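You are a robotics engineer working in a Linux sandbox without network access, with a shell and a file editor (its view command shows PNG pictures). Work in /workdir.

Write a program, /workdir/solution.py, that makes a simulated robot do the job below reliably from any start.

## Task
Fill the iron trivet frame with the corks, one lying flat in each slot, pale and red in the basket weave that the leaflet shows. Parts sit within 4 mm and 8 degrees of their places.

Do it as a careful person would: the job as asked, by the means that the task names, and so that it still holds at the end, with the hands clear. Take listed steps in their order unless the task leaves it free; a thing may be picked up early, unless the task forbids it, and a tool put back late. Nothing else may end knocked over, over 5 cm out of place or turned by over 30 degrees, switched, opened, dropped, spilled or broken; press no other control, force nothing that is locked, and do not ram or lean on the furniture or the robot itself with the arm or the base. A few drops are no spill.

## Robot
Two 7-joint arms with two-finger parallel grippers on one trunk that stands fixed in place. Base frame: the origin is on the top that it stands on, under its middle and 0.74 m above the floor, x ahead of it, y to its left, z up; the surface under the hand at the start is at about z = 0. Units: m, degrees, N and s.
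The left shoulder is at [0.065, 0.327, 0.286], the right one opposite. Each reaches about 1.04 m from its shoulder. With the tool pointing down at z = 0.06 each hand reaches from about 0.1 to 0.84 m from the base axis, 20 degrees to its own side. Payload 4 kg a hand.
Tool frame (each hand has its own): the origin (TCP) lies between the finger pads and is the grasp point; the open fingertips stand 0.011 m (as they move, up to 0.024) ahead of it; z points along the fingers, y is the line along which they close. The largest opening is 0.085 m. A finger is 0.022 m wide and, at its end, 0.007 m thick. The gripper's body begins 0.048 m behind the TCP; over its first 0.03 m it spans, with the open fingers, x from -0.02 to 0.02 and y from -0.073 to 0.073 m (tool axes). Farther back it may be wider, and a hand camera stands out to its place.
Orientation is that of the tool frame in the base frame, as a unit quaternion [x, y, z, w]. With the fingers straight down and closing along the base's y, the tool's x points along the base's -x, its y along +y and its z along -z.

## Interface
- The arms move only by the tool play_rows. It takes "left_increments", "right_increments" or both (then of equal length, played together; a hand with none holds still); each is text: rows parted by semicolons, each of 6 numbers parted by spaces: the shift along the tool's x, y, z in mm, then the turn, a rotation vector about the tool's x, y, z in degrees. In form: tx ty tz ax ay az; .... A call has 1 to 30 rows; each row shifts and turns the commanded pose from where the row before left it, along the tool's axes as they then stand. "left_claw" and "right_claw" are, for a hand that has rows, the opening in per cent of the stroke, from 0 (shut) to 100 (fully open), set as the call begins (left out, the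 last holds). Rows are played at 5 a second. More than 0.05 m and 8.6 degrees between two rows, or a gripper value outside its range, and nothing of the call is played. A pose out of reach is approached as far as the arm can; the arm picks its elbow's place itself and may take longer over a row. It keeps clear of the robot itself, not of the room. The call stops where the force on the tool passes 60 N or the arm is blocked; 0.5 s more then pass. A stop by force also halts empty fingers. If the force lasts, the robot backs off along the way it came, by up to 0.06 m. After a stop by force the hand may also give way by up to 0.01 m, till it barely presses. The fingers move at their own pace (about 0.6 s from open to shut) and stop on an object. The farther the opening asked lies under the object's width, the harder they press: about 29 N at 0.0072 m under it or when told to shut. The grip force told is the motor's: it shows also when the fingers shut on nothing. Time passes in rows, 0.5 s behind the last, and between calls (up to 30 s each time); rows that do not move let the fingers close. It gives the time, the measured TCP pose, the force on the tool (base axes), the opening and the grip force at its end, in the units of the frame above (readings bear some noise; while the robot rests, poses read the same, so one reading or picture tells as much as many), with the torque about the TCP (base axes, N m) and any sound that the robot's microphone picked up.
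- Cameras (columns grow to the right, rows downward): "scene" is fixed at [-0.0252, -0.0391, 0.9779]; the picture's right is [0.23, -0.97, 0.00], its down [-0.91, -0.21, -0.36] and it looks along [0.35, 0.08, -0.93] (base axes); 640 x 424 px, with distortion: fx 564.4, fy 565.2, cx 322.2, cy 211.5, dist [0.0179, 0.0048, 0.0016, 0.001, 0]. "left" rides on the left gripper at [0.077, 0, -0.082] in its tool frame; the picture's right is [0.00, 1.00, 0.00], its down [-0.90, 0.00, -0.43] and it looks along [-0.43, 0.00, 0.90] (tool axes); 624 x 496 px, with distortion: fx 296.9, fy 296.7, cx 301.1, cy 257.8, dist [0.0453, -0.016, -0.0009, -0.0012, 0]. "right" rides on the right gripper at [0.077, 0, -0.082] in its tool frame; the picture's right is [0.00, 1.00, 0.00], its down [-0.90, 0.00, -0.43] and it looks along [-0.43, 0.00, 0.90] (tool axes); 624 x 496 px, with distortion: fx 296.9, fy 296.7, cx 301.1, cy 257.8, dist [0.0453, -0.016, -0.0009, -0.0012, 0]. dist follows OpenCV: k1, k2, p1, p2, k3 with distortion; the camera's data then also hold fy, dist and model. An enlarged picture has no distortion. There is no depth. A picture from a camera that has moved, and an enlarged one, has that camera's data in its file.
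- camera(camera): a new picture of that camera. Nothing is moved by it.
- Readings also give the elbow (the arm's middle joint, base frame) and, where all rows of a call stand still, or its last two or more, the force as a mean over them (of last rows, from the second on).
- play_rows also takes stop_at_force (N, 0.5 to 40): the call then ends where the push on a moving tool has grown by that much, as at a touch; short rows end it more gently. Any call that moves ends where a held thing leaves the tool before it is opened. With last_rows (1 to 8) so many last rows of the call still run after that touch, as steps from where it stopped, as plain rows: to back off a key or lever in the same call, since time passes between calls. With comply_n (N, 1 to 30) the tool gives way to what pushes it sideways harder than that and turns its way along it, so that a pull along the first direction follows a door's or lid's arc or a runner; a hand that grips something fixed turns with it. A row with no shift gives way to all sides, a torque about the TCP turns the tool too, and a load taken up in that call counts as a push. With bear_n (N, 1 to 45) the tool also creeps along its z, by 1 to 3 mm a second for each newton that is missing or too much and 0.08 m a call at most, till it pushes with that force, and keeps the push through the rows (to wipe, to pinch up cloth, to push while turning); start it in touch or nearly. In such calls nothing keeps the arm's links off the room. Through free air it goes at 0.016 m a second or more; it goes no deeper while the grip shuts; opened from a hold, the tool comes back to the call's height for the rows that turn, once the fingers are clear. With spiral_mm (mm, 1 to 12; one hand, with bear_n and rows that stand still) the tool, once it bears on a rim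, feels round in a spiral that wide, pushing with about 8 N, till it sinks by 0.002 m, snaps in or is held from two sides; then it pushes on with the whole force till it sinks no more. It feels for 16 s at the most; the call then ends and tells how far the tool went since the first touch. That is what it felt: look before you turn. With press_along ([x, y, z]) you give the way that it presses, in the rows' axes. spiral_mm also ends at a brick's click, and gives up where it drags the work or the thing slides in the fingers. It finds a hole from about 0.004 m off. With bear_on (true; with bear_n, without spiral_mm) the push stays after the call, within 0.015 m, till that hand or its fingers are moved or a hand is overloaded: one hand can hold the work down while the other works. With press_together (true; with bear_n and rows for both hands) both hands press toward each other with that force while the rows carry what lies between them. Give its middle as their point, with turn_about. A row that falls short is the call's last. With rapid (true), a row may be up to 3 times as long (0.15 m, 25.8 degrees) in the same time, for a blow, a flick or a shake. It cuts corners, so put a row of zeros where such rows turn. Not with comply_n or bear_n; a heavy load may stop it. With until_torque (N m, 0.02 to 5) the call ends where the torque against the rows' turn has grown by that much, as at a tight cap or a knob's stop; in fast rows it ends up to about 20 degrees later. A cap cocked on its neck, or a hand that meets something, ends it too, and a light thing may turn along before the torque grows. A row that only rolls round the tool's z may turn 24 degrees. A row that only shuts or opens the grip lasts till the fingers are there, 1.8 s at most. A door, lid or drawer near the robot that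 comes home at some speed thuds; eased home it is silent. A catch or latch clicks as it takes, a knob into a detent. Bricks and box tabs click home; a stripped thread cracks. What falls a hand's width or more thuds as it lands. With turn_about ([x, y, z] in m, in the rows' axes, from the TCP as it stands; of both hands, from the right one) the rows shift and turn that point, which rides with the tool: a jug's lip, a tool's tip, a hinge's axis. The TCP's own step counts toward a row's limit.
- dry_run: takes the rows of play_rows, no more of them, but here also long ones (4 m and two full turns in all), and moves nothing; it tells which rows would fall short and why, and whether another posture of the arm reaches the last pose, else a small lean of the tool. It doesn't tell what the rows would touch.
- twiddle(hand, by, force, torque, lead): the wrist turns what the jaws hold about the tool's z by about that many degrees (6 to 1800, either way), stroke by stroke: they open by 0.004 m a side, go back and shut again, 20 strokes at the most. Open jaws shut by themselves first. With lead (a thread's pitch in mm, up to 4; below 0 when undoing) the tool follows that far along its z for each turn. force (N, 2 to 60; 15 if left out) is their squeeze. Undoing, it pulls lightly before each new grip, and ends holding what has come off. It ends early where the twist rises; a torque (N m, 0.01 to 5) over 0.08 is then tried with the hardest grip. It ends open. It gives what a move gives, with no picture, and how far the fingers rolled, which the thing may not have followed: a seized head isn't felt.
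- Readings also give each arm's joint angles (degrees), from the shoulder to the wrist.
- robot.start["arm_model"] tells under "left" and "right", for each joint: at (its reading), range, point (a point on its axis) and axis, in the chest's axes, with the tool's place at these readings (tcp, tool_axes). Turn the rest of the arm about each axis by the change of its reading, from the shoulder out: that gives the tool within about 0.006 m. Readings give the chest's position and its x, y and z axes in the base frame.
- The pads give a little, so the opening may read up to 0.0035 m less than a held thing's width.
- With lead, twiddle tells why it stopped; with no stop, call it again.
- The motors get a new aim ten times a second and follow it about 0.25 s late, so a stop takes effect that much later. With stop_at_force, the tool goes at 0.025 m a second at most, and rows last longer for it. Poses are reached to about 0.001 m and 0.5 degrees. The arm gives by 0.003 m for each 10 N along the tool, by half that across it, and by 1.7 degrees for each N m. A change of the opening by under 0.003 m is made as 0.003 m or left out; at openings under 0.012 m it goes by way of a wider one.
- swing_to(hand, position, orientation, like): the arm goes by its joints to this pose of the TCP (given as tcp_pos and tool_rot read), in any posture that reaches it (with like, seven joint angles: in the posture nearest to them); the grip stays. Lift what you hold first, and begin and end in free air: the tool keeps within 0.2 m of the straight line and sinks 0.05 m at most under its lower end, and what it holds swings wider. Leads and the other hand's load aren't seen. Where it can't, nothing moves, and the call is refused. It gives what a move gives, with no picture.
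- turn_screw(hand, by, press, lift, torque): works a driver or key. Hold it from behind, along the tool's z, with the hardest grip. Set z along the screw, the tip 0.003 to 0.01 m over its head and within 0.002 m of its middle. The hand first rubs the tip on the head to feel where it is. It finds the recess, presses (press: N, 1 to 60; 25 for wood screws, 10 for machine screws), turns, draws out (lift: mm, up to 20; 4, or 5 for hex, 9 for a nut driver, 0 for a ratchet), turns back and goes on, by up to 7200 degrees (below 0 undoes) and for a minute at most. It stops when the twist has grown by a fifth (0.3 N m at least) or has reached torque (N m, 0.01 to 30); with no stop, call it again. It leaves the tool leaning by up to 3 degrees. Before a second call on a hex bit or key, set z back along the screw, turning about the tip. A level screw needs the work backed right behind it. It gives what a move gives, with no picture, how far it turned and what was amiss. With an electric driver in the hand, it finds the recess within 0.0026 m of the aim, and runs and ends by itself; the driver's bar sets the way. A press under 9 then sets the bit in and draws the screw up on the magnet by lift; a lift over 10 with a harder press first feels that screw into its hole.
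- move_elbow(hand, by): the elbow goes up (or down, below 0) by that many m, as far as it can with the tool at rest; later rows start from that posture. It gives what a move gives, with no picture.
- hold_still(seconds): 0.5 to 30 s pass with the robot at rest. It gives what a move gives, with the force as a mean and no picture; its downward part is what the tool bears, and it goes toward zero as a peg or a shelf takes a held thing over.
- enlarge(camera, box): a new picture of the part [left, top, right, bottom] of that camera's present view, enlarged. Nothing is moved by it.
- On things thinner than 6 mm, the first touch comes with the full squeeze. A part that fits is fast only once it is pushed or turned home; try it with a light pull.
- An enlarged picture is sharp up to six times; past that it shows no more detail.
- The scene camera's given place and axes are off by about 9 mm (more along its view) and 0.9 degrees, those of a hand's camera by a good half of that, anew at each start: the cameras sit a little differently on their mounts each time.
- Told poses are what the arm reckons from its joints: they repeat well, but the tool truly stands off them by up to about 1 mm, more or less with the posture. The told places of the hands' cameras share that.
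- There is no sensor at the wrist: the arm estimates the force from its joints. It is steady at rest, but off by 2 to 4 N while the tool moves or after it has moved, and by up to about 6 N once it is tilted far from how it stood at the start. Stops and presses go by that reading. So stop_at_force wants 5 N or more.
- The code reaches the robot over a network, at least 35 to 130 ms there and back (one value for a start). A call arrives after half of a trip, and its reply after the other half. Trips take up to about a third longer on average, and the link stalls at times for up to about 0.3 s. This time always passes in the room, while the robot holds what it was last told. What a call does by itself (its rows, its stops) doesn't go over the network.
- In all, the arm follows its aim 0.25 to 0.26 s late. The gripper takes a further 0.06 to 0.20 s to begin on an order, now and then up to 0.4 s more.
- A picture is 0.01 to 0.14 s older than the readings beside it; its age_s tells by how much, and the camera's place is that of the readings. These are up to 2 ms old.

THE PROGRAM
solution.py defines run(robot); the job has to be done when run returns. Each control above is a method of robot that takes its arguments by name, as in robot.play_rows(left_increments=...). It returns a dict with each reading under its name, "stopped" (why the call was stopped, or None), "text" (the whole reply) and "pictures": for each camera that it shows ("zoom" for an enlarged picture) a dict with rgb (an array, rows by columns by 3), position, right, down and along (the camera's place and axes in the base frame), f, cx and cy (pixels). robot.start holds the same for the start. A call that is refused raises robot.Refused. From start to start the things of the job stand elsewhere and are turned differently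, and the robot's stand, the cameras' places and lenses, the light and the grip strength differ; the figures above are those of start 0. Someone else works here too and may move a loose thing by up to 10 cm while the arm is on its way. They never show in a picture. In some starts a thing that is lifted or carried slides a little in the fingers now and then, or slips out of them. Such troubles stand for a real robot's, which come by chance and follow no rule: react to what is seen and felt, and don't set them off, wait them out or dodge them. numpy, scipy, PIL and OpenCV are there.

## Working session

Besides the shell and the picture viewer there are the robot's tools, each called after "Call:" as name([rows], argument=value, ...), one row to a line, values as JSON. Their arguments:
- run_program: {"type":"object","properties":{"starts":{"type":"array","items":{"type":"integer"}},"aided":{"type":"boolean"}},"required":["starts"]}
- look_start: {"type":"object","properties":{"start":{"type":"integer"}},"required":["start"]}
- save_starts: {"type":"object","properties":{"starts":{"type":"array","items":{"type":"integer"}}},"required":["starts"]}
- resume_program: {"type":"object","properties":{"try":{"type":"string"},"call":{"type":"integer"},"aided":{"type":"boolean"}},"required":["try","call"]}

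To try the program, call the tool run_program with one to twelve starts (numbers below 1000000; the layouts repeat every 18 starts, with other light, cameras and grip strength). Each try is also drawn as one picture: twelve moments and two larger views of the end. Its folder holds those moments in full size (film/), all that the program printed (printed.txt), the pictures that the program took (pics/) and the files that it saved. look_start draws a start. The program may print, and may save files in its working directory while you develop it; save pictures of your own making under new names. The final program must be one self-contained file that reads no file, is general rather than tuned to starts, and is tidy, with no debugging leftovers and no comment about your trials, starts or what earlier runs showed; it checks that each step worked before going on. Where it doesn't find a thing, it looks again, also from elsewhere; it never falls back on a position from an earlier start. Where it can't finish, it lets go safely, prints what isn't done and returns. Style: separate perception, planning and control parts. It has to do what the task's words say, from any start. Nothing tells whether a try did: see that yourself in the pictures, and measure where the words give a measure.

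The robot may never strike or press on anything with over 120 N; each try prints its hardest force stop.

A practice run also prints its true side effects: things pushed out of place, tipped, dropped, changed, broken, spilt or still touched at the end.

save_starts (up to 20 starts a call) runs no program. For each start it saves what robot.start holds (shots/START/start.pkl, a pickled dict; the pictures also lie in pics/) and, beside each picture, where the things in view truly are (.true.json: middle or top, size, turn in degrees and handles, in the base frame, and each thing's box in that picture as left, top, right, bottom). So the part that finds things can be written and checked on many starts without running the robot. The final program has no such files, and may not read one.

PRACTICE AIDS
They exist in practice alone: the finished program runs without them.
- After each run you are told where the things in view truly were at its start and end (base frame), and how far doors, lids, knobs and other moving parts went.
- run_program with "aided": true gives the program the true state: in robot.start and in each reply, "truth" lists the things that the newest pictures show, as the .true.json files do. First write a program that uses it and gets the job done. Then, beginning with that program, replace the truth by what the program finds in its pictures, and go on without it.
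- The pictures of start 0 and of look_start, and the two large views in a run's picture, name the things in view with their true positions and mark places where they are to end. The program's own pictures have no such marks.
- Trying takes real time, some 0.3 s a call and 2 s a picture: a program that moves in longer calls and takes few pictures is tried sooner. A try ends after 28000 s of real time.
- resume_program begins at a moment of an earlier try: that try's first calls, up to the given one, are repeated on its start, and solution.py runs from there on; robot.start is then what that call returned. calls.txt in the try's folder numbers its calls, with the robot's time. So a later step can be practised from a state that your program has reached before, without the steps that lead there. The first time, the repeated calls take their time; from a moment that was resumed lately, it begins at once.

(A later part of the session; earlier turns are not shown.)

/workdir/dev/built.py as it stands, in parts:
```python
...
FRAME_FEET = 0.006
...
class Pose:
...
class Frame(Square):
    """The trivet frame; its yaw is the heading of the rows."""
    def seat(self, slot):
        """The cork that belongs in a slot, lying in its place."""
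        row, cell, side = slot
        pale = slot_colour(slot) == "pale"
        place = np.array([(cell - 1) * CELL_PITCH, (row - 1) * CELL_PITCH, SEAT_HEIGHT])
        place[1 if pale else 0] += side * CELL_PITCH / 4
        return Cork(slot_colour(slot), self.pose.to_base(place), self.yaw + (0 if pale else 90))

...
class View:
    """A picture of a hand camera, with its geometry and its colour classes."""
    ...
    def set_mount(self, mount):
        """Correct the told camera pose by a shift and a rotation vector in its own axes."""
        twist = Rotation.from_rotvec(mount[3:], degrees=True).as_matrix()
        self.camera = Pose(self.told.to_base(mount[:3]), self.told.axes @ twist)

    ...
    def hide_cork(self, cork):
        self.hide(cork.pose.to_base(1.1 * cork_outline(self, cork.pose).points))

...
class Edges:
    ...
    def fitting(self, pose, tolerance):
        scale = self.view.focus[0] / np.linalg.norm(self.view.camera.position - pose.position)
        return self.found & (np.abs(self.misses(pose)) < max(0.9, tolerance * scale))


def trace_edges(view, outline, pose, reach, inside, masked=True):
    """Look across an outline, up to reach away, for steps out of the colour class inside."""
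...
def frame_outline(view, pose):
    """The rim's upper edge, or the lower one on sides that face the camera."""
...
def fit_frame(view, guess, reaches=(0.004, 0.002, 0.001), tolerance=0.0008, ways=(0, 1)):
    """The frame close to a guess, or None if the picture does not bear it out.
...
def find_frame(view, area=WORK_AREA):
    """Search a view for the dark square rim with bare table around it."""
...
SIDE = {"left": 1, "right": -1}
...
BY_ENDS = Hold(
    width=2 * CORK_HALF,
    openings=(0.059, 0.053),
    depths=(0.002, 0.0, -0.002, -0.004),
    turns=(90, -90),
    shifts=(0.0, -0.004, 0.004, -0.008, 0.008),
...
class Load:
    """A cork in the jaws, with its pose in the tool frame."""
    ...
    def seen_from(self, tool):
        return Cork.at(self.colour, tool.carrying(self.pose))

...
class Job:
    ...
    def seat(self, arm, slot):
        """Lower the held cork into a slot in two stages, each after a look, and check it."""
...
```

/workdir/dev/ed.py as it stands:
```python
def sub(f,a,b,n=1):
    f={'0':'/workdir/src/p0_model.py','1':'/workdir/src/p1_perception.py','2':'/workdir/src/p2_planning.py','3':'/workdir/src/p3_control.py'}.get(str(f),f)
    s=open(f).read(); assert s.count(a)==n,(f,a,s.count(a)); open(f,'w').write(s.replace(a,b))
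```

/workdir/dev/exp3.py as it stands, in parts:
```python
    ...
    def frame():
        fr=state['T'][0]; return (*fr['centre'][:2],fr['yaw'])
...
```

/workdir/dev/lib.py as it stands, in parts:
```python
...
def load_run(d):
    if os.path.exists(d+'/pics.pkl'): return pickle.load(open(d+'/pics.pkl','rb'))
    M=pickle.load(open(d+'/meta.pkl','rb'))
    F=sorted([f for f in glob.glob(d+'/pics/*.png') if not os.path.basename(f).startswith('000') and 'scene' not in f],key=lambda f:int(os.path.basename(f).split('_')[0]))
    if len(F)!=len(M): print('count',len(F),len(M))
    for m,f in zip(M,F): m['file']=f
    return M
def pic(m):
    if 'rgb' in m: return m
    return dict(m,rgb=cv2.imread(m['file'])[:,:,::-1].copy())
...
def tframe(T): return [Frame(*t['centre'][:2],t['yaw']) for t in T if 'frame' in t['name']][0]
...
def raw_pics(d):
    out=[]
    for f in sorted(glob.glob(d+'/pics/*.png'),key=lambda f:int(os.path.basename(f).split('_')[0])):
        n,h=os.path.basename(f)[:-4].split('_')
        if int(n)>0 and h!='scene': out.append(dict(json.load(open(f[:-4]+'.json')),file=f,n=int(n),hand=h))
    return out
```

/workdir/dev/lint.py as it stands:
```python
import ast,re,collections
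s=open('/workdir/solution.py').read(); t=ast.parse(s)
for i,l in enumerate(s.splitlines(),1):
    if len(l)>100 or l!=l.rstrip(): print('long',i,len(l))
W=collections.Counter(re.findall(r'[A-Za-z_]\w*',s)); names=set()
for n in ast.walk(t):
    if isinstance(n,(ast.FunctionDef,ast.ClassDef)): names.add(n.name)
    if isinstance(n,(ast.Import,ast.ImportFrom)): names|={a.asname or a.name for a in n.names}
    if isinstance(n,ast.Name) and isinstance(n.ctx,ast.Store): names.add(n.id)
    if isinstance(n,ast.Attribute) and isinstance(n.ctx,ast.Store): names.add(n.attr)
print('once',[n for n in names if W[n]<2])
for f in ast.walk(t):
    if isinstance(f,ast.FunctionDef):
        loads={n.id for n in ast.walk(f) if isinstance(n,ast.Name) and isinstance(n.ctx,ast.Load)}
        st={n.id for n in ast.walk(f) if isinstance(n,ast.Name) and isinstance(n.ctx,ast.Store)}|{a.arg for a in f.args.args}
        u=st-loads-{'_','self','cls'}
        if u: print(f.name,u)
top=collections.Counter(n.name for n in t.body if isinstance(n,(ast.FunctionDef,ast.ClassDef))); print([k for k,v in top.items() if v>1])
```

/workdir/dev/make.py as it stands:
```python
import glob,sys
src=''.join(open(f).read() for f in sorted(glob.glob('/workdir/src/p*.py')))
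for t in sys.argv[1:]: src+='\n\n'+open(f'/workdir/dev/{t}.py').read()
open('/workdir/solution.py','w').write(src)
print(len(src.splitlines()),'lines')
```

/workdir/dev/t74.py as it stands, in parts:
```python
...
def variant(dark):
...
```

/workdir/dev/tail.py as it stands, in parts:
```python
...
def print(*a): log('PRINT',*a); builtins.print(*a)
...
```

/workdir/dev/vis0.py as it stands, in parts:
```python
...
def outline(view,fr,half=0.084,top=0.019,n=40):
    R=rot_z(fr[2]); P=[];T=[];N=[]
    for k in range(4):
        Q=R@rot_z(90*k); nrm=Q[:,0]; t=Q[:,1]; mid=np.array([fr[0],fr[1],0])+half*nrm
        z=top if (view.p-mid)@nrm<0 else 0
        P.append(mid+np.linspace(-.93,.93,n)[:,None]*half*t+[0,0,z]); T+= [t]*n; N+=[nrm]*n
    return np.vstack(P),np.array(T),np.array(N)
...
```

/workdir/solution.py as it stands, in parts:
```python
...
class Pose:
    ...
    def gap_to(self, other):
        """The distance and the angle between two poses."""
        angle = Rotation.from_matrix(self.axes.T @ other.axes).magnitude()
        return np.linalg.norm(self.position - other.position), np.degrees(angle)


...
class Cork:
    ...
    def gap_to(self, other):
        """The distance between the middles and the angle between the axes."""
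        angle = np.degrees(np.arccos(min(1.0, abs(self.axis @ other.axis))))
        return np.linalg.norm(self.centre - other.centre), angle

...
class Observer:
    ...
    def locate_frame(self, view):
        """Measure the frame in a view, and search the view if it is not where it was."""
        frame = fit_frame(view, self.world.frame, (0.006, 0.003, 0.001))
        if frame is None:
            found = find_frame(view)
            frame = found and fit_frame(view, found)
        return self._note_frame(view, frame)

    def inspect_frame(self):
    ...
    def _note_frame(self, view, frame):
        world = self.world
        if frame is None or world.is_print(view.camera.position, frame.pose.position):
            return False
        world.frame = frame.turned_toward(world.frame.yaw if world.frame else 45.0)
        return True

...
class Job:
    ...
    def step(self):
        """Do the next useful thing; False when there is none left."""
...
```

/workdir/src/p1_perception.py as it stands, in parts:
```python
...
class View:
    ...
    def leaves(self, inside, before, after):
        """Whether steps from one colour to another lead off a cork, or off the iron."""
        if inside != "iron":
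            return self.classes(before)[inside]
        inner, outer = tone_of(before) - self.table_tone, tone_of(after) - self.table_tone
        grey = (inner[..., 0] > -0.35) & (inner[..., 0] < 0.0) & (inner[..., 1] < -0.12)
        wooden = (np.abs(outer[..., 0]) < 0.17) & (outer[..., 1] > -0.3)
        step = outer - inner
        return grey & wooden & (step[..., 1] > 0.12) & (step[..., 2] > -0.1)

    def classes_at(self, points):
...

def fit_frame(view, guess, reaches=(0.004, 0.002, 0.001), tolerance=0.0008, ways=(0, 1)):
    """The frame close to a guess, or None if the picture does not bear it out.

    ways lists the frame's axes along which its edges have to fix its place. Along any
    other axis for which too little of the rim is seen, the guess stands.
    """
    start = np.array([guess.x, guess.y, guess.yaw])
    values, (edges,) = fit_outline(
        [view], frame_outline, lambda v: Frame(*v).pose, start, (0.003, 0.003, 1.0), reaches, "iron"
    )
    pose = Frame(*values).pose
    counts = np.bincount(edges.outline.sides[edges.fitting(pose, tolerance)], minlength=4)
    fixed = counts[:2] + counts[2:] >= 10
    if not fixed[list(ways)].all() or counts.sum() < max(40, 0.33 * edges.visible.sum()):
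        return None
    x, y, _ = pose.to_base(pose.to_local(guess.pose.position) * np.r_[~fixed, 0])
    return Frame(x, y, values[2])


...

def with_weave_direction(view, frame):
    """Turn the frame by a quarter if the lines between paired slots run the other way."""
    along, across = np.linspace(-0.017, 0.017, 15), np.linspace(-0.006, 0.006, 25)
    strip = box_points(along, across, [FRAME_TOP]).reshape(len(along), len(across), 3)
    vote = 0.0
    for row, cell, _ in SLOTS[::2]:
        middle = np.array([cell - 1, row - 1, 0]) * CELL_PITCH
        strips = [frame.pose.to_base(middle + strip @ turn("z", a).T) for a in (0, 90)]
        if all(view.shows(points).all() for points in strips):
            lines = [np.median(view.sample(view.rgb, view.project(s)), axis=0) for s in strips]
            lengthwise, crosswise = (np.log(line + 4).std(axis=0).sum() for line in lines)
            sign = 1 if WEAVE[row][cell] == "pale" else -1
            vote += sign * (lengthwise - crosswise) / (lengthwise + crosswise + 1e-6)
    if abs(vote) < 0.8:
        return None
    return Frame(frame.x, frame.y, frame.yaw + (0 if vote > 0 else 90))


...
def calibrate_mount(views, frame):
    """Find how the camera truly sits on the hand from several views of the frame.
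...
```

```bash
cd /workdir/dev; cat > t75.py <<'E'
from lib import *
import built
from t74 import variant,runs
from multiprocessing import Pool
VAR=[-9,-0.45]
def one(d):
    M=load_run(d); out=[]; rng=np.random.default_rng(0)
    for i,m in enumerate(M):
        if m.get('mount') is None or not m.get('frame'): continue
        tag=m['tag']
        if not ('measure_load<' in tag or 'stereo' in tag): continue
        f=Frame(*m['frame']); t=None
        if m.get('truth'):
            try: t=tframe(m['truth'])
            except IndexError: continue
            if np.hypot(t.x-f.x,t.y-f.y)>0.003: continue
        v=View(pic(m),m['width'],m['mount'],m['tone'])
        if np.linalg.norm(v.tool.position[:2]-[f.x,f.y])>(0.11 if m['load'] else 0.25): continue
        if m['load']:
            ld=Load(m['load'][0],BY_ENDS,Pose(*m['load'][1:]))
            for c in [ld.seen_from(v.tool)]+[f.seat(s) for s in m['filled']]: v.hide_cork(c)
        a=rng.uniform(0,6.28); r=rng.choice([0.01,0.02,0.05]); w=Frame(f.x+r*np.cos(a),f.y+r*np.sin(a),f.yaw+rng.normal()*3)
        for dark in VAR:
            built.View.leaves=variant(dark)
            g=fit_frame(v,f,ways=()); b=fit_frame(v,w,(0.006,0.003,0.001))
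            if g is None: out.append(('rej',d[-12:],i,tag,dark)); continue
            s=np.hypot(g.x-f.x,g.y-f.y)*1e3
            if s>2.4: out.append(('shift',d[-12:],i,tag,dark,round(s,1),t and round(np.hypot(g.x-t.x,g.y-t.y)*1e3,1)))
            if b is not None:
                e=np.hypot(b.x-g.x,b.y-g.y)*1e3
                out.append(('false' if e>1.5 else 'ok',d[-12:],i,tag,dark,r,round(e,1),round(b.yaw-g.yaw,1),round(v.tool.position[2],2)))
    return out
with Pool(2) as p: R=sum(p.map(one,runs,1),[])
for dark in VAR:
    print(dark,'recovered',sum(x[0]=='ok' and x[4]==dark for x in R))
    for x in R:
        if x[0]!='ok' and x[4]==dark: print(' ',*x)
E
time python3 t75.py
```

```text
-9 recovered 231
  false /010_start11 24 measure_load<seat -9 0.01 1.5 0.0 0.06
  shift /010_start11 51 measure_load<seat -9 2.6 0.2
  false /010_start11 84 look_from<_stereo_views -9 0.01 2.6 0.1 0.2
  false /010_start11 97 look_from<_stereo_views -9 0.01 3.8 0.0 0.2
  false /010_start11 101 look_from<_stereo_views -9 0.01 3.8 -0.0 0.2
  shift /010_start12 47 measure_load<seat -9 3.1 3.0
  shift /010_start13 39 measure_load<seat -9 2.4 2.2
  false /010_start13 87 look_from<_stereo_views -9 0.05 54.6 0.1 0.2
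  false /010_start14 48 measure_load<seat -9 0.01 3.0 -0.2 0.06
  shift s/010_start7 26 look_from<_stereo_views -9 3.1 2.8
  shift s/010_start7 42 look_from<_stereo_views -9 4.3 3.0
  shift s/010_start7 43 look_from<_stereo_views -9 2.8 0.4
  shift s/010_start7 44 look_from<_stereo_views -9 4.0 1.1
  shift s/010_start7 45 look_from<_stereo_views -9 2.8 0.6
  shift s/010_start7 46 look_from<_stereo_views -9 2.8 0.3
  shift s/010_start7 47 look_from<_stereo_views -9 3.3 0.6
  false s/010_start7 96 look_from<_stereo_views -9 0.01 3.7 -0.0 0.2
  false s/010_start7 120 look_from<_stereo_views -9 0.01 3.6 -0.2 0.2
  shift s/010_start9 94 look_from<_stereo_views -9 2.4 1.2
  shift s/010_start9 95 look_from<_stereo_views -9 2.6 1.1
  shift s/010_start9 96 look_from<_stereo_views -9 2.5 1.1
  false 012_start200 11 measure_load<seat -9 0.01 9.4 -0.3 0.05
  shift 012_start200 58 measure_load<seat -9 2.5 None
  shift 012_start200 66 measure_load<seat -9 4.7 None
  shift 012_start200 67 measure_load<seat -9 4.9 None
  shift 012_start200 87 look_from<_stereo_views -9 2.7 None
  shift 012_start200 88 look_from<_stereo_views -9 2.7 None
  false 012_start200 88 look_from<_stereo_views -9 0.05 57.5 -0.7 0.2
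  shift 012_start200 89 look_from<_stereo_views -9 2.8 None
  shift 012_start201 31 measure_load<seat -9 2.9 None
  shift 012_start201 34 measure_load<seat -9 2.5 None
  rej 012_start202 29 measure_load<seat -9
  shift 012_start202 31 look_from<_stereo_views -9 3.8 None
  shift 012_start202 32 look_from<_stereo_views -9 3.6 None
  shift 012_start202 33 look_from<_stereo_views -9 4.1 None
  shift 012_start202 59 measure_load<seat -9 2.5 None
  shift 012_start202 62 look_from<_stereo_views -9 4.2 None
  shift 012_start202 64 look_from<_stereo_views -9 4.5 None
  shift 012_start203 14 measure_load<seat -9 2.4 None
  rej 012_start204 80 measure_load<seat -9
  shift 012_start204 91 look_from<_stereo_views -9 4.6 None
  shift 012_start204 92 look_from<_stereo_views -9 4.9 None
  shift 012_start204 93 look_from<_stereo_views -9 4.5 None
  rej 012_start204 99 look_from<_stereo_views -9
  shift 012_start206 62 measure_load<seat -9 2.6 None
  shift 012_start206 82 measure_load<seat -9 2.6 None
  rej 012_start206 86 look_from<_stereo_views -9
  false 012_start207 75 measure_load<seat -9 0.05 49.1 -0.1 0.06
  false 018_start216 56 measure_load<bring_over -9 0.01 1.6 -0.1 0.08
  false 018_start217 46 measure_load<seat -9 0.01 2.1 1.4 0.06
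  false 018_start217 62 look_from<_stereo_views -9 0.01 3.1 -0.1 0.2
  false 018_start217 64 look_from<_stereo_views -9 0.05 54.1 0.2 0.2
  false 018_start218 17 measure_load<bring_over -9 0.01 5.2 -0.1 0.08
  false 018_start218 69 look_from<_stereo_views -9 0.05 55.2 -0.2 0.2
  false 018_start218 134 look_from<_stereo_views -9 0.01 3.0 0.1 0.2
  false 018_start219 19 look_from<_stereo_views -9 0.01 3.0 -0.1 0.2
  shift 018_start219 39 measure_load<seat -9 3.0 2.6
  shift 018_start219 42 measure_load<bring_over -9 2.7 2.5
  shift 018_start219 43 measure_load<seat -9 2.9 2.6
  shift 018_start219 46 measure_load<bring_over -9 2.4 1.0
  shift 018_start219 47 measure_load<seat -9 2.6 1.2
  false 018_start219 72 look_from<_stereo_views -9 0.05 56.4 0.1 0.2
  false 018_start220 93 look_from<_stereo_views -9 0.05 56.4 0.1 0.2
  false 018_start220 95 look_from<_stereo_views -9 0.01 3.3 -0.0 0.2
  false 018_start221 27 look_from<_stereo_views -9 0.01 2.0 1.5 0.2
  shift 018_start222 94 look_from<_stereo_views -9 3.5 4.2
  false 018_start223 75 look_from<_stereo_views -9 0.05 55.0 -0.2 0.2
  false 018_start223 109 look_from<_stereo_views -9 0.01 4.7 0.0 0.2
  false 018_start224 22 look_from<_stereo_views -9 0.01 2.5 0.0 0.2
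  false 018_start224 62 look_from<_stereo_views -9 0.01 1.5 0.1 0.2
-0.45 recovered 212
  shift /010_start10 7 measure_load<seat -0.45 2.4 2.2
  shift /010_start10 28 measure_load<seat -0.45 2.8 3.8
  false /010_start11 24 measure_load<seat -0.45 0.01 6.2 0.2 0.06
  shift /010_start11 51 measure_load<seat -0.45 3.0 5.8
  false /010_start11 84 look_from<_stereo_views -0.45 0.01 2.6 0.1 0.2
  false /010_start11 97 look_from<_stereo_views -0.45 0.01 3.8 0.0 0.2
  false /010_start11 101 look_from<_stereo_views -0.45 0.01 3.8 -0.0 0.2
  shift /010_start12 28 measure_load<seat -0.45 2.4 2.9
  false /010_start12 47 measure_load<seat -0.45 0.01 2.4 -0.1 0.08
  shift /010_start13 48 measure_load<seat -0.45 2.6 3.4
  shift /010_start13 51 measure_load<seat -0.45 3.0 5.1
  false /010_start13 87 look_from<_stereo_views -0.45 0.05 54.5 0.1 0.2
  false s/010_start7 24 measure_load<seat -0.45 0.01 6.4 0.0 0.06
  shift s/010_start7 26 look_from<_stereo_views -0.45 3.2 3.0
  shift s/010_start7 27 look_from<_stereo_views -0.45 2.6 2.3
  false s/010_start7 33 measure_load<seat -0.45 0.01 5.6 0.0 0.08
  false s/010_start7 40 measure_load<seat -0.45 0.01 2.6 0.5 0.06
  shift s/010_start7 42 look_from<_stereo_views -0.45 4.5 3.3
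  shift s/010_start7 43 look_from<_stereo_views -0.45 3.7 2.4
  shift s/010_start7 44 look_from<_stereo_views -0.45 4.0 1.1
  shift s/010_start7 45 look_from<_stereo_views -0.45 2.8 0.4
  shift s/010_start7 46 look_from<_stereo_views -0.45 2.8 0.3
  shift s/010_start7 47 look_from<_stereo_views -0.45 3.3 0.6
  shift s/010_start7 69 measure_load<seat -0.45 2.7 2.5
  shift s/010_start7 73 measure_load<seat -0.45 2.9 5.3
  false s/010_start7 96 look_from<_stereo_views -0.45 0.01 3.7 -0.0 0.2
  false s/010_start7 97 look_from<_stereo_views -0.45 0.01 3.2 0.5 0.2
  false s/010_start7 120 look_from<_stereo_views -0.45 0.01 3.6 -0.2 0.2
  false s/010_start9 92 measure_load<seat -0.45 0.01 6.9 -0.5 0.06
  shift s/010_start9 94 look_from<_stereo_views -0.45 2.4 1.2
  shift s/010_start9 95 look_from<_stereo_views -0.45 2.6 1.1
  shift s/010_start9 96 look_from<_stereo_views -0.45 2.5 1.1
  false 012_start200 11 measure_load<seat -0.45 0.01 9.4 -0.2 0.05
  shift 012_start200 58 measure_load<seat -0.45 4.4 None
  shift 012_start200 62 measure_load<seat -0.45 3.3 None
  shift 012_start200 66 measure_load<seat -0.45 4.5 None
  shift 012_start200 67 measure_load<seat -0.45 4.5 None
  shift 012_start200 76 measure_load<seat -0.45 4.3 None
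  shift 012_start200 87 look_from<_stereo_views -0.45 2.7 None
  shift 012_start200 88 look_from<_stereo_views -0.45 2.7 None
  false 012_start200 88 look_from<_stereo_views -0.45 0.05 57.0 -1.2 0.2
  shift 012_start200 89 look_from<_stereo_views -0.45 2.8 None
  false 012_start201 27 measure_load<seat -0.45 0.01 6.7 0.1 0.06
  shift 012_start201 34 measure_load<seat -0.45 2.5 None
  false 012_start201 78 measure_load<seat -0.45 0.01 5.7 0.1 0.08
  shift 012_start202 27 measure_load<seat -0.45 3.4 None
  shift 012_start202 28 measure_load<seat -0.45 2.7 None
  shift 012_start202 31 look_from<_stereo_views -0.45 3.8 None
  shift 012_start202 32 look_from<_stereo_views -0.45 3.6 None
  shift 012_start202 33 look_from<_stereo_views -0.45 4.1 None
  false 012_start202 39 measure_load<seat -0.45 0.01 5.4 -0.1 0.08
  shift 012_start202 59 measure_load<seat -0.45 3.3 None
  false 012_start202 59 measure_load<seat -0.45 0.01 5.6 -0.2 0.08
  shift 012_start202 62 look_from<_stereo_views -0.45 4.2 None
  shift 012_start202 64 look_from<_stereo_views -0.45 4.5 None
  false 012_start203 27 measure_load<seat -0.45 0.01 6.7 0.0 0.06
  false 012_start204 51 measure_load<seat -0.45 0.01 2.4 -0.1 0.06
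  false 012_start204 63 measure_load<seat -0.45 0.01 4.5 -3.3 0.05
  shift 012_start204 79 measure_load<seat -0.45 2.8 None
  shift 012_start204 91 look_from<_stereo_views -0.45 4.6 None
  shift 012_start204 92 look_from<_stereo_views -0.45 4.9 None
  shift 012_start204 93 look_from<_stereo_views -0.45 4.5 None
  rej 012_start204 99 look_from<_stereo_views -0.45
  false 012_start205 27 measure_load<seat -0.45 0.01 7.4 0.1 0.06
  false 012_start205 78 measure_load<seat -0.45 0.01 5.8 0.1 0.08
  false 012_start205 79 measure_load<seat -0.45 0.01 6.6 0.2 0.06
  shift 012_start206 62 measure_load<seat -0.45 2.6 None
  shift 012_start206 82 measure_load<seat -0.45 2.7 None
  rej 012_start206 86 look_from<_stereo_views -0.45
  false 012_start207 75 measure_load<seat -0.45 0.05 49.2 -0.1 0.06
  false 012_start207 78 measure_load<seat -0.45 0.01 5.8 0.1 0.08
  false 018_start216 52 measure_load<bring_over -0.45 0.01 6.2 0.2 0.08
  false 018_start216 56 measure_load<bring_over -0.45 0.01 1.9 -1.4 0.08
  false 018_start217 14 look_from<_stereo_views -0.45 0.02 14.9 0.1 0.2
  false 018_start217 46 measure_load<seat -0.45 0.01 2.1 1.4 0.06
  false 018_start217 64 look_from<_stereo_views -0.45 0.05 54.1 0.2 0.2
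  false 018_start217 72 measure_load<bring_over -0.45 0.01 2.0 0.3 0.08
  false 018_start217 73 measure_load<seat -0.45 0.01 2.3 0.3 0.05
  false 018_start217 96 measure_load<bring_over -0.45 0.01 6.7 -0.1 0.08
  false 018_start218 17 measure_load<bring_over -0.45 0.01 5.0 0.0 0.08
  false 018_start218 69 look_from<_stereo_views -0.45 0.05 55.2 -0.2 0.2
  false 018_start218 134 look_from<_stereo_views -0.45 0.01 3.0 0.1 0.2
  shift 018_start219 14 measure_load<bring_over -0.45 3.0 3.1
  false 018_start219 19 look_from<_stereo_views -0.45 0.01 3.2 -0.1 0.2
  shift 018_start219 38 measure_load<bring_over -0.45 3.0 2.5
  shift 018_start219 39 measure_load<seat -0.45 3.0 2.6
  shift 018_start219 42 measure_load<bring_over -0.45 2.9 2.7
  shift 018_start219 43 measure_load<seat -0.45 3.9 3.6
  shift 018_start219 46 measure_load<bring_over -0.45 2.4 1.0
  shift 018_start219 47 measure_load<seat -0.45 2.6 1.2
  false 018_start219 58 measure_load<seat -0.45 0.05 58.8 0.2 0.06
  false 018_start219 72 look_from<_stereo_views -0.45 0.05 56.3 0.1 0.2
  false 018_start220 27 measure_load<seat -0.45 0.01 5.8 0.1 0.06
  false 018_start220 40 measure_load<seat -0.45 0.01 6.0 -0.1 0.06
  false 018_start220 93 look_from<_stereo_views -0.45 0.05 56.4 0.1 0.2
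  false 018_start220 95 look_from<_stereo_views -0.45 0.01 3.3 -0.0 0.2
  shift 018_start220 129 look_from<_stereo_views -0.45 2.5 2.7
  false 018_start221 27 look_from<_stereo_views -0.45 0.01 1.9 1.6 0.2
  shift 018_start221 63 measure_load<seat -0.45 3.3 2.4
  false 018_start222 14 measure_load<bring_over -0.45 0.02 16.1 0.2 0.08
  false 018_start222 27 look_from<_stereo_views -0.45 0.01 2.7 0.2 0.2
  false 018_start222 72 look_from<_stereo_views -0.45 0.01 3.0 0.0 0.2
  false 018_start222 79 measure_load<bring_over -0.45 0.01 6.7 0.0 0.08
  false 018_start222 89 look_from<_stereo_views -0.45 0.01 8.8 -0.1 0.2
  shift 018_start222 94 look_from<_stereo_views -0.45 3.7 4.3
  false 018_start223 27 measure_load<seat -0.45 0.01 7.6 0.2 0.06
  false 018_start223 75 look_from<_stereo_views -0.45 0.05 55.0 -0.2 0.2
  false 018_start223 109 look_from<_stereo_views -0.45 0.01 4.4 -0.1 0.2
  false 018_start224 22 look_from<_stereo_views -0.45 0.01 2.5 0.0 0.2
  false 018_start224 50 look_from<_stereo_views -0.45 0.01 2.8 -0.1 0.2
  false 018_start224 62 look_from<_stereo_views -0.45 0.01 13.2 0.0 0.2
  false 018_start224 65 measure_load<bring_over -0.45 0.01 5.2 0.1 0.08
real	0m37.510s
user	1m13.327s
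sys	0m0.459s
```

```bash
cd /workdir/dev; cat > t76.py <<'E'
from lib import *
import built
from t74 import variant
from multiprocessing import Pool
def cal(views, frame):
    prior = np.r_[np.zeros(6), frame.x, frame.y, frame.yaw]
    spread = np.array([0.005, 0.005, 0.008] + [0.6] * 3 + [0.02, 0.02, 5.0])
    values, edges = prior, []
    def misses(tried):
        parts = []
        for found in edges:
            found.view.set_mount(tried[:6])
            upper = found.outline.points[:, 2] > FRAME_FEET
            parts.append(found.misses(Frame(*tried[6:]).pose)[found.found & upper])
        return np.concatenate(parts + [(tried - prior) / spread])
    for reach in (0.025, 0.015, 0.006, 0.003, 0.0015):
        pose = Frame(*values[6:]).pose
        edges = [trace_edges(v, frame_outline(v, pose), pose, reach, "iron") for v in views]
        values = least_squares(misses, values, loss="cauchy", f_scale=250 * reach, x_scale=spread).x
        misses(values)
    pose = Frame(*values[6:]).pose
    return values,[e.fitting(pose, 0.0008).sum() / max(e.visible.sum(), 1) for e in edges]
def groups(d):
    if os.path.exists(d+'/meta.pkl'):
        M=load_run(d); C=[m for m in M if m['tag']=='look_from<calibrate']
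        return [(C[i:i+4],Frame(*C[i]['frame'])) for i in range(0,len(C)-3,4)]
    P=raw_pics(d); built.View.leaves=variant(-9)
    F=[f for f in (find_frame(View(pic(p),0.085)) for p in P[1:4]) if f]
    out=[]
    for h in SIDE:
        Q=[p for p in P if p['hand']==h and p['position'][2]<0.36 and p['n']>10]
        if len(Q)>=4: out.append((Q[:4],F[0]))
    return out
def one(d):
    out=[]
    for G,f in groups(d):
        r=[]
        for dark in (-9,-0.45):
            built.View.leaves=variant(dark)
            r.append(cal([View(pic(m),0.085) for m in G],f))
        dv=(r[1][0]-r[0][0])*([1e3]*3+[1]*3+[1e3,1e3,1])
        out.append((min(r[0][1]),np.mean(r[0][1]),min(r[1][1]),np.mean(r[1][1]),d[-12:],G[0]['hand'],dv))
    return out
runs=sorted(sum([glob.glob('/workdir/runs/%s*'%k) for k in ('010','011','012','017','018','019','020','021')],[]))
with Pool(2) as p: R=sum(p.map(one,runs,1),[])
print(len(R))
for r in sorted(R,key=lambda r:r[1])[:16]: print(np.array(r[:4]),*r[4:])
print(np.percentile([r[:4] for r in R],[0,5,25,50],axis=0)); print(np.percentile(np.abs([r[6] for r in R]),[50,90,100],axis=0))
E
time python3 t76.py; grep -n "MOST_STEPS\|MOST_DOUBTS" ../solution.py; sed -n 1105,1148p ../solution.py
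```

```text
94
[0.71 0.84 0.73 0.84] 019_start305 right [ 0.05 -0.11 -0.01 -0.01 -0.01  0.02 -0.04 -0.02 -0.02]
[0.79 0.84 0.79 0.84] 012_start204 left [0. 0. 0. 0. 0. 0. 0. 0. 0.]
[0.69 0.85 0.72 0.85] 021_start326 left [0. 0. 0. 0. 0. 0. 0. 0. 0.]
[0.6  0.85 0.61 0.85] 018_start218 left [0. 0. 0. 0. 0. 0. 0. 0. 0.]
[0.54 0.85 0.87 0.95] s/010_start9 right [ 1.19 -0.32 -0.12  0.01 -0.22  0.06 -0.49  0.09 -0.16]
[0.8  0.85 0.8  0.85] /011_start16 left [0. 0. 0. 0. 0. 0. 0. 0. 0.]
[0.77 0.86 0.88 0.89] 017_start213 right [0. 0. 0. 0. 0. 0. 0. 0. 0.]
[0.75 0.87 0.82 0.89] 021_start325 left [ 0.  0. -0.  0. -0. -0. -0.  0.  0.]
[0.61 0.87 0.66 0.9 ] /010_start14 right [ 0.22 -0.24 -0.08 -0.03 -0.04  0.01 -0.1  -0.02 -0.04]
[0.78 0.87 0.84 0.88] /010_start13 left [0. 0. 0. 0. 0. 0. 0. 0. 0.]
[0.81 0.87 0.84 0.89] s/010_start9 left [0. 0. 0. 0. 0. 0. 0. 0. 0.]
[0.67 0.87 0.67 0.87] 012_start200 left [0. 0. 0. 0. 0. 0. 0. 0. 0.]
[0.57 0.87 0.78 0.93] 021_start319 right [ 0.45 -0.13 -0.08 -0.   -0.09  0.04 -0.15  0.07 -0.06]
[0.73 0.87 0.8  0.89] 018_start218 left [0. 0. 0. 0. 0. 0. 0. 0. 0.]
[0.72 0.87 0.73 0.88] 019_start308 left [0. 0. 0. 0. 0. 0. 0. 0. 0.]
[0.78 0.87 0.8  0.88] 021_start319 left [-0.07 -0.03 -0.02 -0.    0.01  0.01 -0.02 -0.01  0.  ]
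[[0.51 0.84 0.61 0.84]
 [0.63 0.85 0.72 0.87]
 [0.75 0.89 0.82 0.92]
 [0.76 0.91 0.88 0.95]]
[[0.   0.01 0.   0.   0.   0.   0.   0.   0.  ]
 [0.39 0.14 0.06 0.03 0.05 0.04 0.09 0.07 0.02]
 [2.15 0.46 0.12 0.11 0.4  0.13 0.84 0.31 0.3 ]]
975:MOST_DOUBTS = 2  # after so many failed checks of a slot, its cork is taken out again
1377:        if world.doubts[slot] < MOST_DOUBTS
1422:MOST_STEPS = 160
1655:        trusted = [slot for slot in SLOTS if world.doubts[slot] < MOST_DOUBTS]
1774:        for _ in range(MOST_STEPS):
def look_pose(spot, yaw, distance, lean=15.0):
    """A pose from which a spot shows a little above the picture's middle, clear of the fingers."""
    axes = turn("z", yaw) @ FINGERS_DOWN @ turn("y", lean)
    sight = axes @ turn("y", -15.0) @ UP
    return Pose(np.array([spot[0], spot[1], 0.0]) - distance * sight - axes @ CAMERA_PLACE, axes)


def easiest(world, hand, choices):
    """Of (extra cost, poses) choices, the cheapest with its cost; no poses if none is in reach."""
    rated = [
        (extra + sum(pose_cost(world, hand, pose)[0] for pose in poses) / len(poses), poses)
        for extra, poses in choices
    ]
    return min([(np.inf, [])] + rated, key=lambda choice: choice[0])


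def overview_choices(spot, distance):
    return [(abs(yaw) / 15, [look_pose(spot, yaw, distance)]) for yaw in range(-90, 91, 15)]


def stereo_choices(spot, wanted_yaw):
    """Sets of poses at the corners of a triangle over a spot."""
    corners = np.array([(-0.01, 0.055, 0), (0.075, 0, 0), (-0.01, -0.055, 0)])
    choices = []
    for yaw in range(-135, 136, 15):
        poses = [look_pose(spot, yaw, 0.3).shifted(c) for c in corners @ turn("z", yaw).T]
        choices.append((abs(yaw - wanted_yaw) / 30, poses))
    return choices


def calibration_choices(frame):
    """Sets of poses that show the frame from different sides, heights and slants."""
    shots = ((0, 0.28, 15, 0.1), (0, 0.28, 15, -0.1), (45, 0.36, 22, 0), (90, 0.24, 0, 0))
    choices = []
    for first, way in product(range(-90, 91, 30), (1, -1)):
        poses = []
        for yaw, distance, lean, aside in shots:
            pose = look_pose((frame.x, frame.y), first + way * yaw, distance, lean)
            poses.append(pose.shifted(aside * pose.axes[:, 1]))
        choices.append((abs(first + way * 45) / 90, poses))
    return choices


def search_spots(world):
real	0m51.017s
user	1m34.711s
sys	0m2.612s
```

```bash
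cd /workdir; cp solution.py my/solution_v020.py; cp -r src my/src_v020; python3 - <<'E'
def sub(f,a,b):
    s=open(f).read(); assert s.count(a)==1,(f,a,s.count(a)); open(f,'w').write(s.replace(a,b))
import glob
p1='/workdir/src/p1_perception.py'; p3=glob.glob('/workdir/src/p3*')[0]
sub(p1,'''        """Whether steps from one colour to another lead off a cork, or off the iron."""
        if inside != "iron":
''','''        """Whether steps from one colour to another lead off a cork, or off the iron.

        Beside "iron" the table has to be lighter; beside "shaded iron" it may be darker.
        """
        if inside in ("pale", "red"):
''')
sub(p1,'''        return grey & wooden & (step[..., 1] > 0.12) & (step[..., 2] > -0.1)
''','''        in_shade = (inside == "shaded iron") & (inner[..., 2] < -0.25)
        return grey & wooden & (step[..., 1] > 0.12) & (in_shade | (step[..., 2] > -0.1))
''')
sub(p1,'''def fit_frame(view, guess, reaches=(0.004, 0.002, 0.001), tolerance=0.0008, ways=(0, 1)):
''','''def fit_frame(
    view, guess, reaches=(0.004, 0.002, 0.001), tolerance=0.0008, ways=(0, 1), inside="iron"
):
''')
sub(p1,'''(0.003, 0.003, 1.0), reaches, "iron"
''','''(0.003, 0.003, 1.0), reaches, inside
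''')
sub(p1,'''def with_weave_direction(view, frame):
''','''def is_still_there(view, frame):
    """Whether the frame stands where it stood, though its shadow may be darker than its rim."""
    found = fit_frame(view, frame, inside="shaded iron")
    if found is None:
        return False
    distance, angle = found.pose.gap_to(frame.pose)
    return distance < 0.002 and angle < 1.0


def with_weave_direction(view, frame):
''')
sub(p3,'''            frame = found and fit_frame(view, found)
        return self._note_frame(view, frame)
''','''            frame = found and fit_frame(view, found)
        return self._note_frame(view, frame) or is_still_there(view, self.world.frame)
''')
E
grep -n "trace_edges(\|fit_outline(" -A2 src/*.py | grep -v "^--" | head -40
cd dev; cat > t77.py <<'E'
from lib import *
from multiprocessing import Pool
cv2.setNumThreads(1)
d='/workdir/runs/021_start326'
P={q['n']:q for q in raw_pics(d)}
vs=[View(pic(P[n]),0.085) for n in (26,29,33,36)]
mount,F=calibrate_mount(vs,Frame(0.388,0.005,-10)); tone=np.mean([v.table_tone for v in vs],0)
for n in (372,411): print(n,is_still_there(View(pic(P[n]),0.043,mount,tone),F))
runs=sorted(glob.glob('/workdir/runs/012*')+glob.glob('/workdir/runs/018*')+glob.glob('/workdir/runs/010*'))
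def one(d):
    M=load_run(d); out=[]; rng=np.random.default_rng(0)
    for i,m in enumerate(M):
        if m.get('mount') is None or not m.get('frame'): continue
        if not ('measure_load<' in m['tag'] or 'stereo' in m['tag']): continue
        v=View(pic(m),m['width'],m['mount'],m['tone'])
        if v.tool.position[2]<0.12: continue
        f=fit_frame(v,Frame(*m['frame']))
        if f is None: continue
        row=[is_still_there(v,f)]
        for r in (0.004,0.006,0.01,0.025,0.052):
            a=np.radians(f.yaw+45*rng.integers(8)); row.append(is_still_there(v,Frame(f.x+r*np.cos(a),f.y+r*np.sin(a),f.yaw)))
        out.append(row)
    return out
with Pool(2) as p: R=np.array(sum(p.map(one,runs,1),[]))
print(len(R),'confirmed at offsets 0,4,6,10,25,52 mm:',R.sum(0))
E
time python3 t77.py
```

```text
src/p1_perception.py:186:def trace_edges(view, outline, pose, reach, inside, masked=True):
src/p1_perception.py-187-    """Look across an outline, up to reach away, for steps out of the colour class inside."""
src/p1_perception.py-188-    points = pose.to_base(outline.points)
src/p1_perception.py:231:def fit_outline(views, outline_of, pose_of, start, spread, reaches, inside, masked=True):
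src/p1_perception.py-232-    """Fit a pose's values to edges; gives them with the edges found at the end."""
src/p1_perception.py-233-    values, edges = start, []
src/p1_perception.py:236:        edges = [trace_edges(v, outline_of(v, pose), pose, reach, inside, masked) for v in views]
src/p1_perception.py-237-
src/p1_perception.py-238-        def misses(tried):
src/p1_perception.py:271:    values, (edges,) = fit_outline(
src/p1_perception.py-272-        [view], frame_outline, lambda v: Frame(*v).pose, start, (0.003, 0.003, 1.0), reaches, inside
src/p1_perception.py-273-    )
src/p1_perception.py:362:        edges = [trace_edges(v, frame_outline(v, pose), pose, reach, "iron") for v in views]
src/p1_perception.py-363-        values = least_squares(misses, values, loss="cauchy", f_scale=250 * reach, x_scale=spread).x
src/p1_perception.py-364-        misses(values)
src/p1_perception.py:427:    values, edges = fit_outline(
src/p1_perception.py-428-        views, outline, lambda v: cork_of(v).pose, start, spread, reaches, guess.colour, not held
src/p1_perception.py-429-    )
372 True
411 True
446 confirmed at offsets 0,4,6,10,25,52 mm: [442  25  21   6   0   6]
real	0m25.375s
user	0m45.846s
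sys	0m2.308s
```

```bash
cd /workdir; python3 - <<'E'
def sub(f,a,b):
    s=open(f).read(); assert s.count(a)==1,(f,a,s.count(a)); open(f,'w').write(s.replace(a,b))
p1='/workdir/src/p1_perception.py'
sub(p1,'''def fit_frame(
    view, guess, reaches=(0.004, 0.002, 0.001), tolerance=0.0008, ways=(0, 1), inside="iron"
):
''','''def fit_frame(view, guess, reaches=(0.004, 0.002, 0.001), tolerance=0.0008, ways=(0, 1)):
''')
sub(p1,'''(0.003, 0.003, 1.0), reaches, inside
''','''(0.003, 0.003, 1.0), reaches, "iron"
''')
sub(p1,'''    found = fit_frame(view, frame, inside="shaded iron")
    if found is None:
        return False
    distance, angle = found.pose.gap_to(frame.pose)
    return distance < 0.002 and angle < 1.0
''','''    edges = trace_edges(view, frame_outline(view, frame.pose), frame.pose, 0.002, "shaded iron")
    counts = np.bincount(edges.outline.sides[edges.fitting(frame.pose, 0.0015)], minlength=4)
    return (counts[:2] + counts[2:] >= 30).all() and counts.sum() > 0.6 * edges.visible.sum()
''')
E
cd dev; sed -i 's/for n in (372,411): print(n,is_still_there(View(pic(P\[n\]),0.043,mount,tone),F))/for n in (372,411):\n    v=View(pic(P[n]),0.043,mount,tone); e=trace_edges(v,frame_outline(v,F.pose),F.pose,0.002,"shaded iron"); print(n,is_still_there(v,F),np.bincount(e.outline.sides[e.fitting(F.pose,0.0015)],minlength=4),e.visible.sum())/' t77.py; time python3 t77.py
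```

```text
372 True [71 61  3 57] 266
411 True [55 61  3 57] 266
446 confirmed at offsets 0,4,6,10,25,52 mm: [424  13   3   0   0   0]
real	0m15.283s
user	0m26.658s
sys	0m2.062s
```

```bash
cd /workdir; python3 dev/make.py; python3 dev/lint.py; diff my/solution_v020.py solution.py
```

```text
2006 lines
once []
[]
389,390c389,393
<         """Whether steps from one colour to another lead off a cork, or off the iron."""
<         if inside != "iron":
---
>         """Whether steps from one colour to another lead off a cork, or off the iron.
> 
>         Beside "iron" the table has to be lighter; beside "shaded iron" it may be darker.
>         """
>         if inside in ("pale", "red"):
396c399,400
<         return grey & wooden & (step[..., 1] > 0.12) & (step[..., 2] > -0.1)
---
>         in_shade = (inside == "shaded iron") & (inner[..., 2] < -0.25)
>         return grey & wooden & (step[..., 1] > 0.12) & (in_shade | (step[..., 2] > -0.1))
584a589,595
> def is_still_there(view, frame):
>     """Whether the frame stands where it stood, though its shadow may be darker than its rim."""
>     edges = trace_edges(view, frame_outline(view, frame.pose), frame.pose, 0.002, "shaded iron")
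>     counts = np.bincount(edges.outline.sides[edges.fitting(frame.pose, 0.0015)], minlength=4)
>     return (counts[:2] + counts[2:] >= 30).all() and counts.sum() > 0.6 * edges.visible.sum()
> 
> 
1643c1654
<         return self._note_frame(view, frame)
---
>         return self._note_frame(view, frame) or is_still_there(view, self.world.frame)
```

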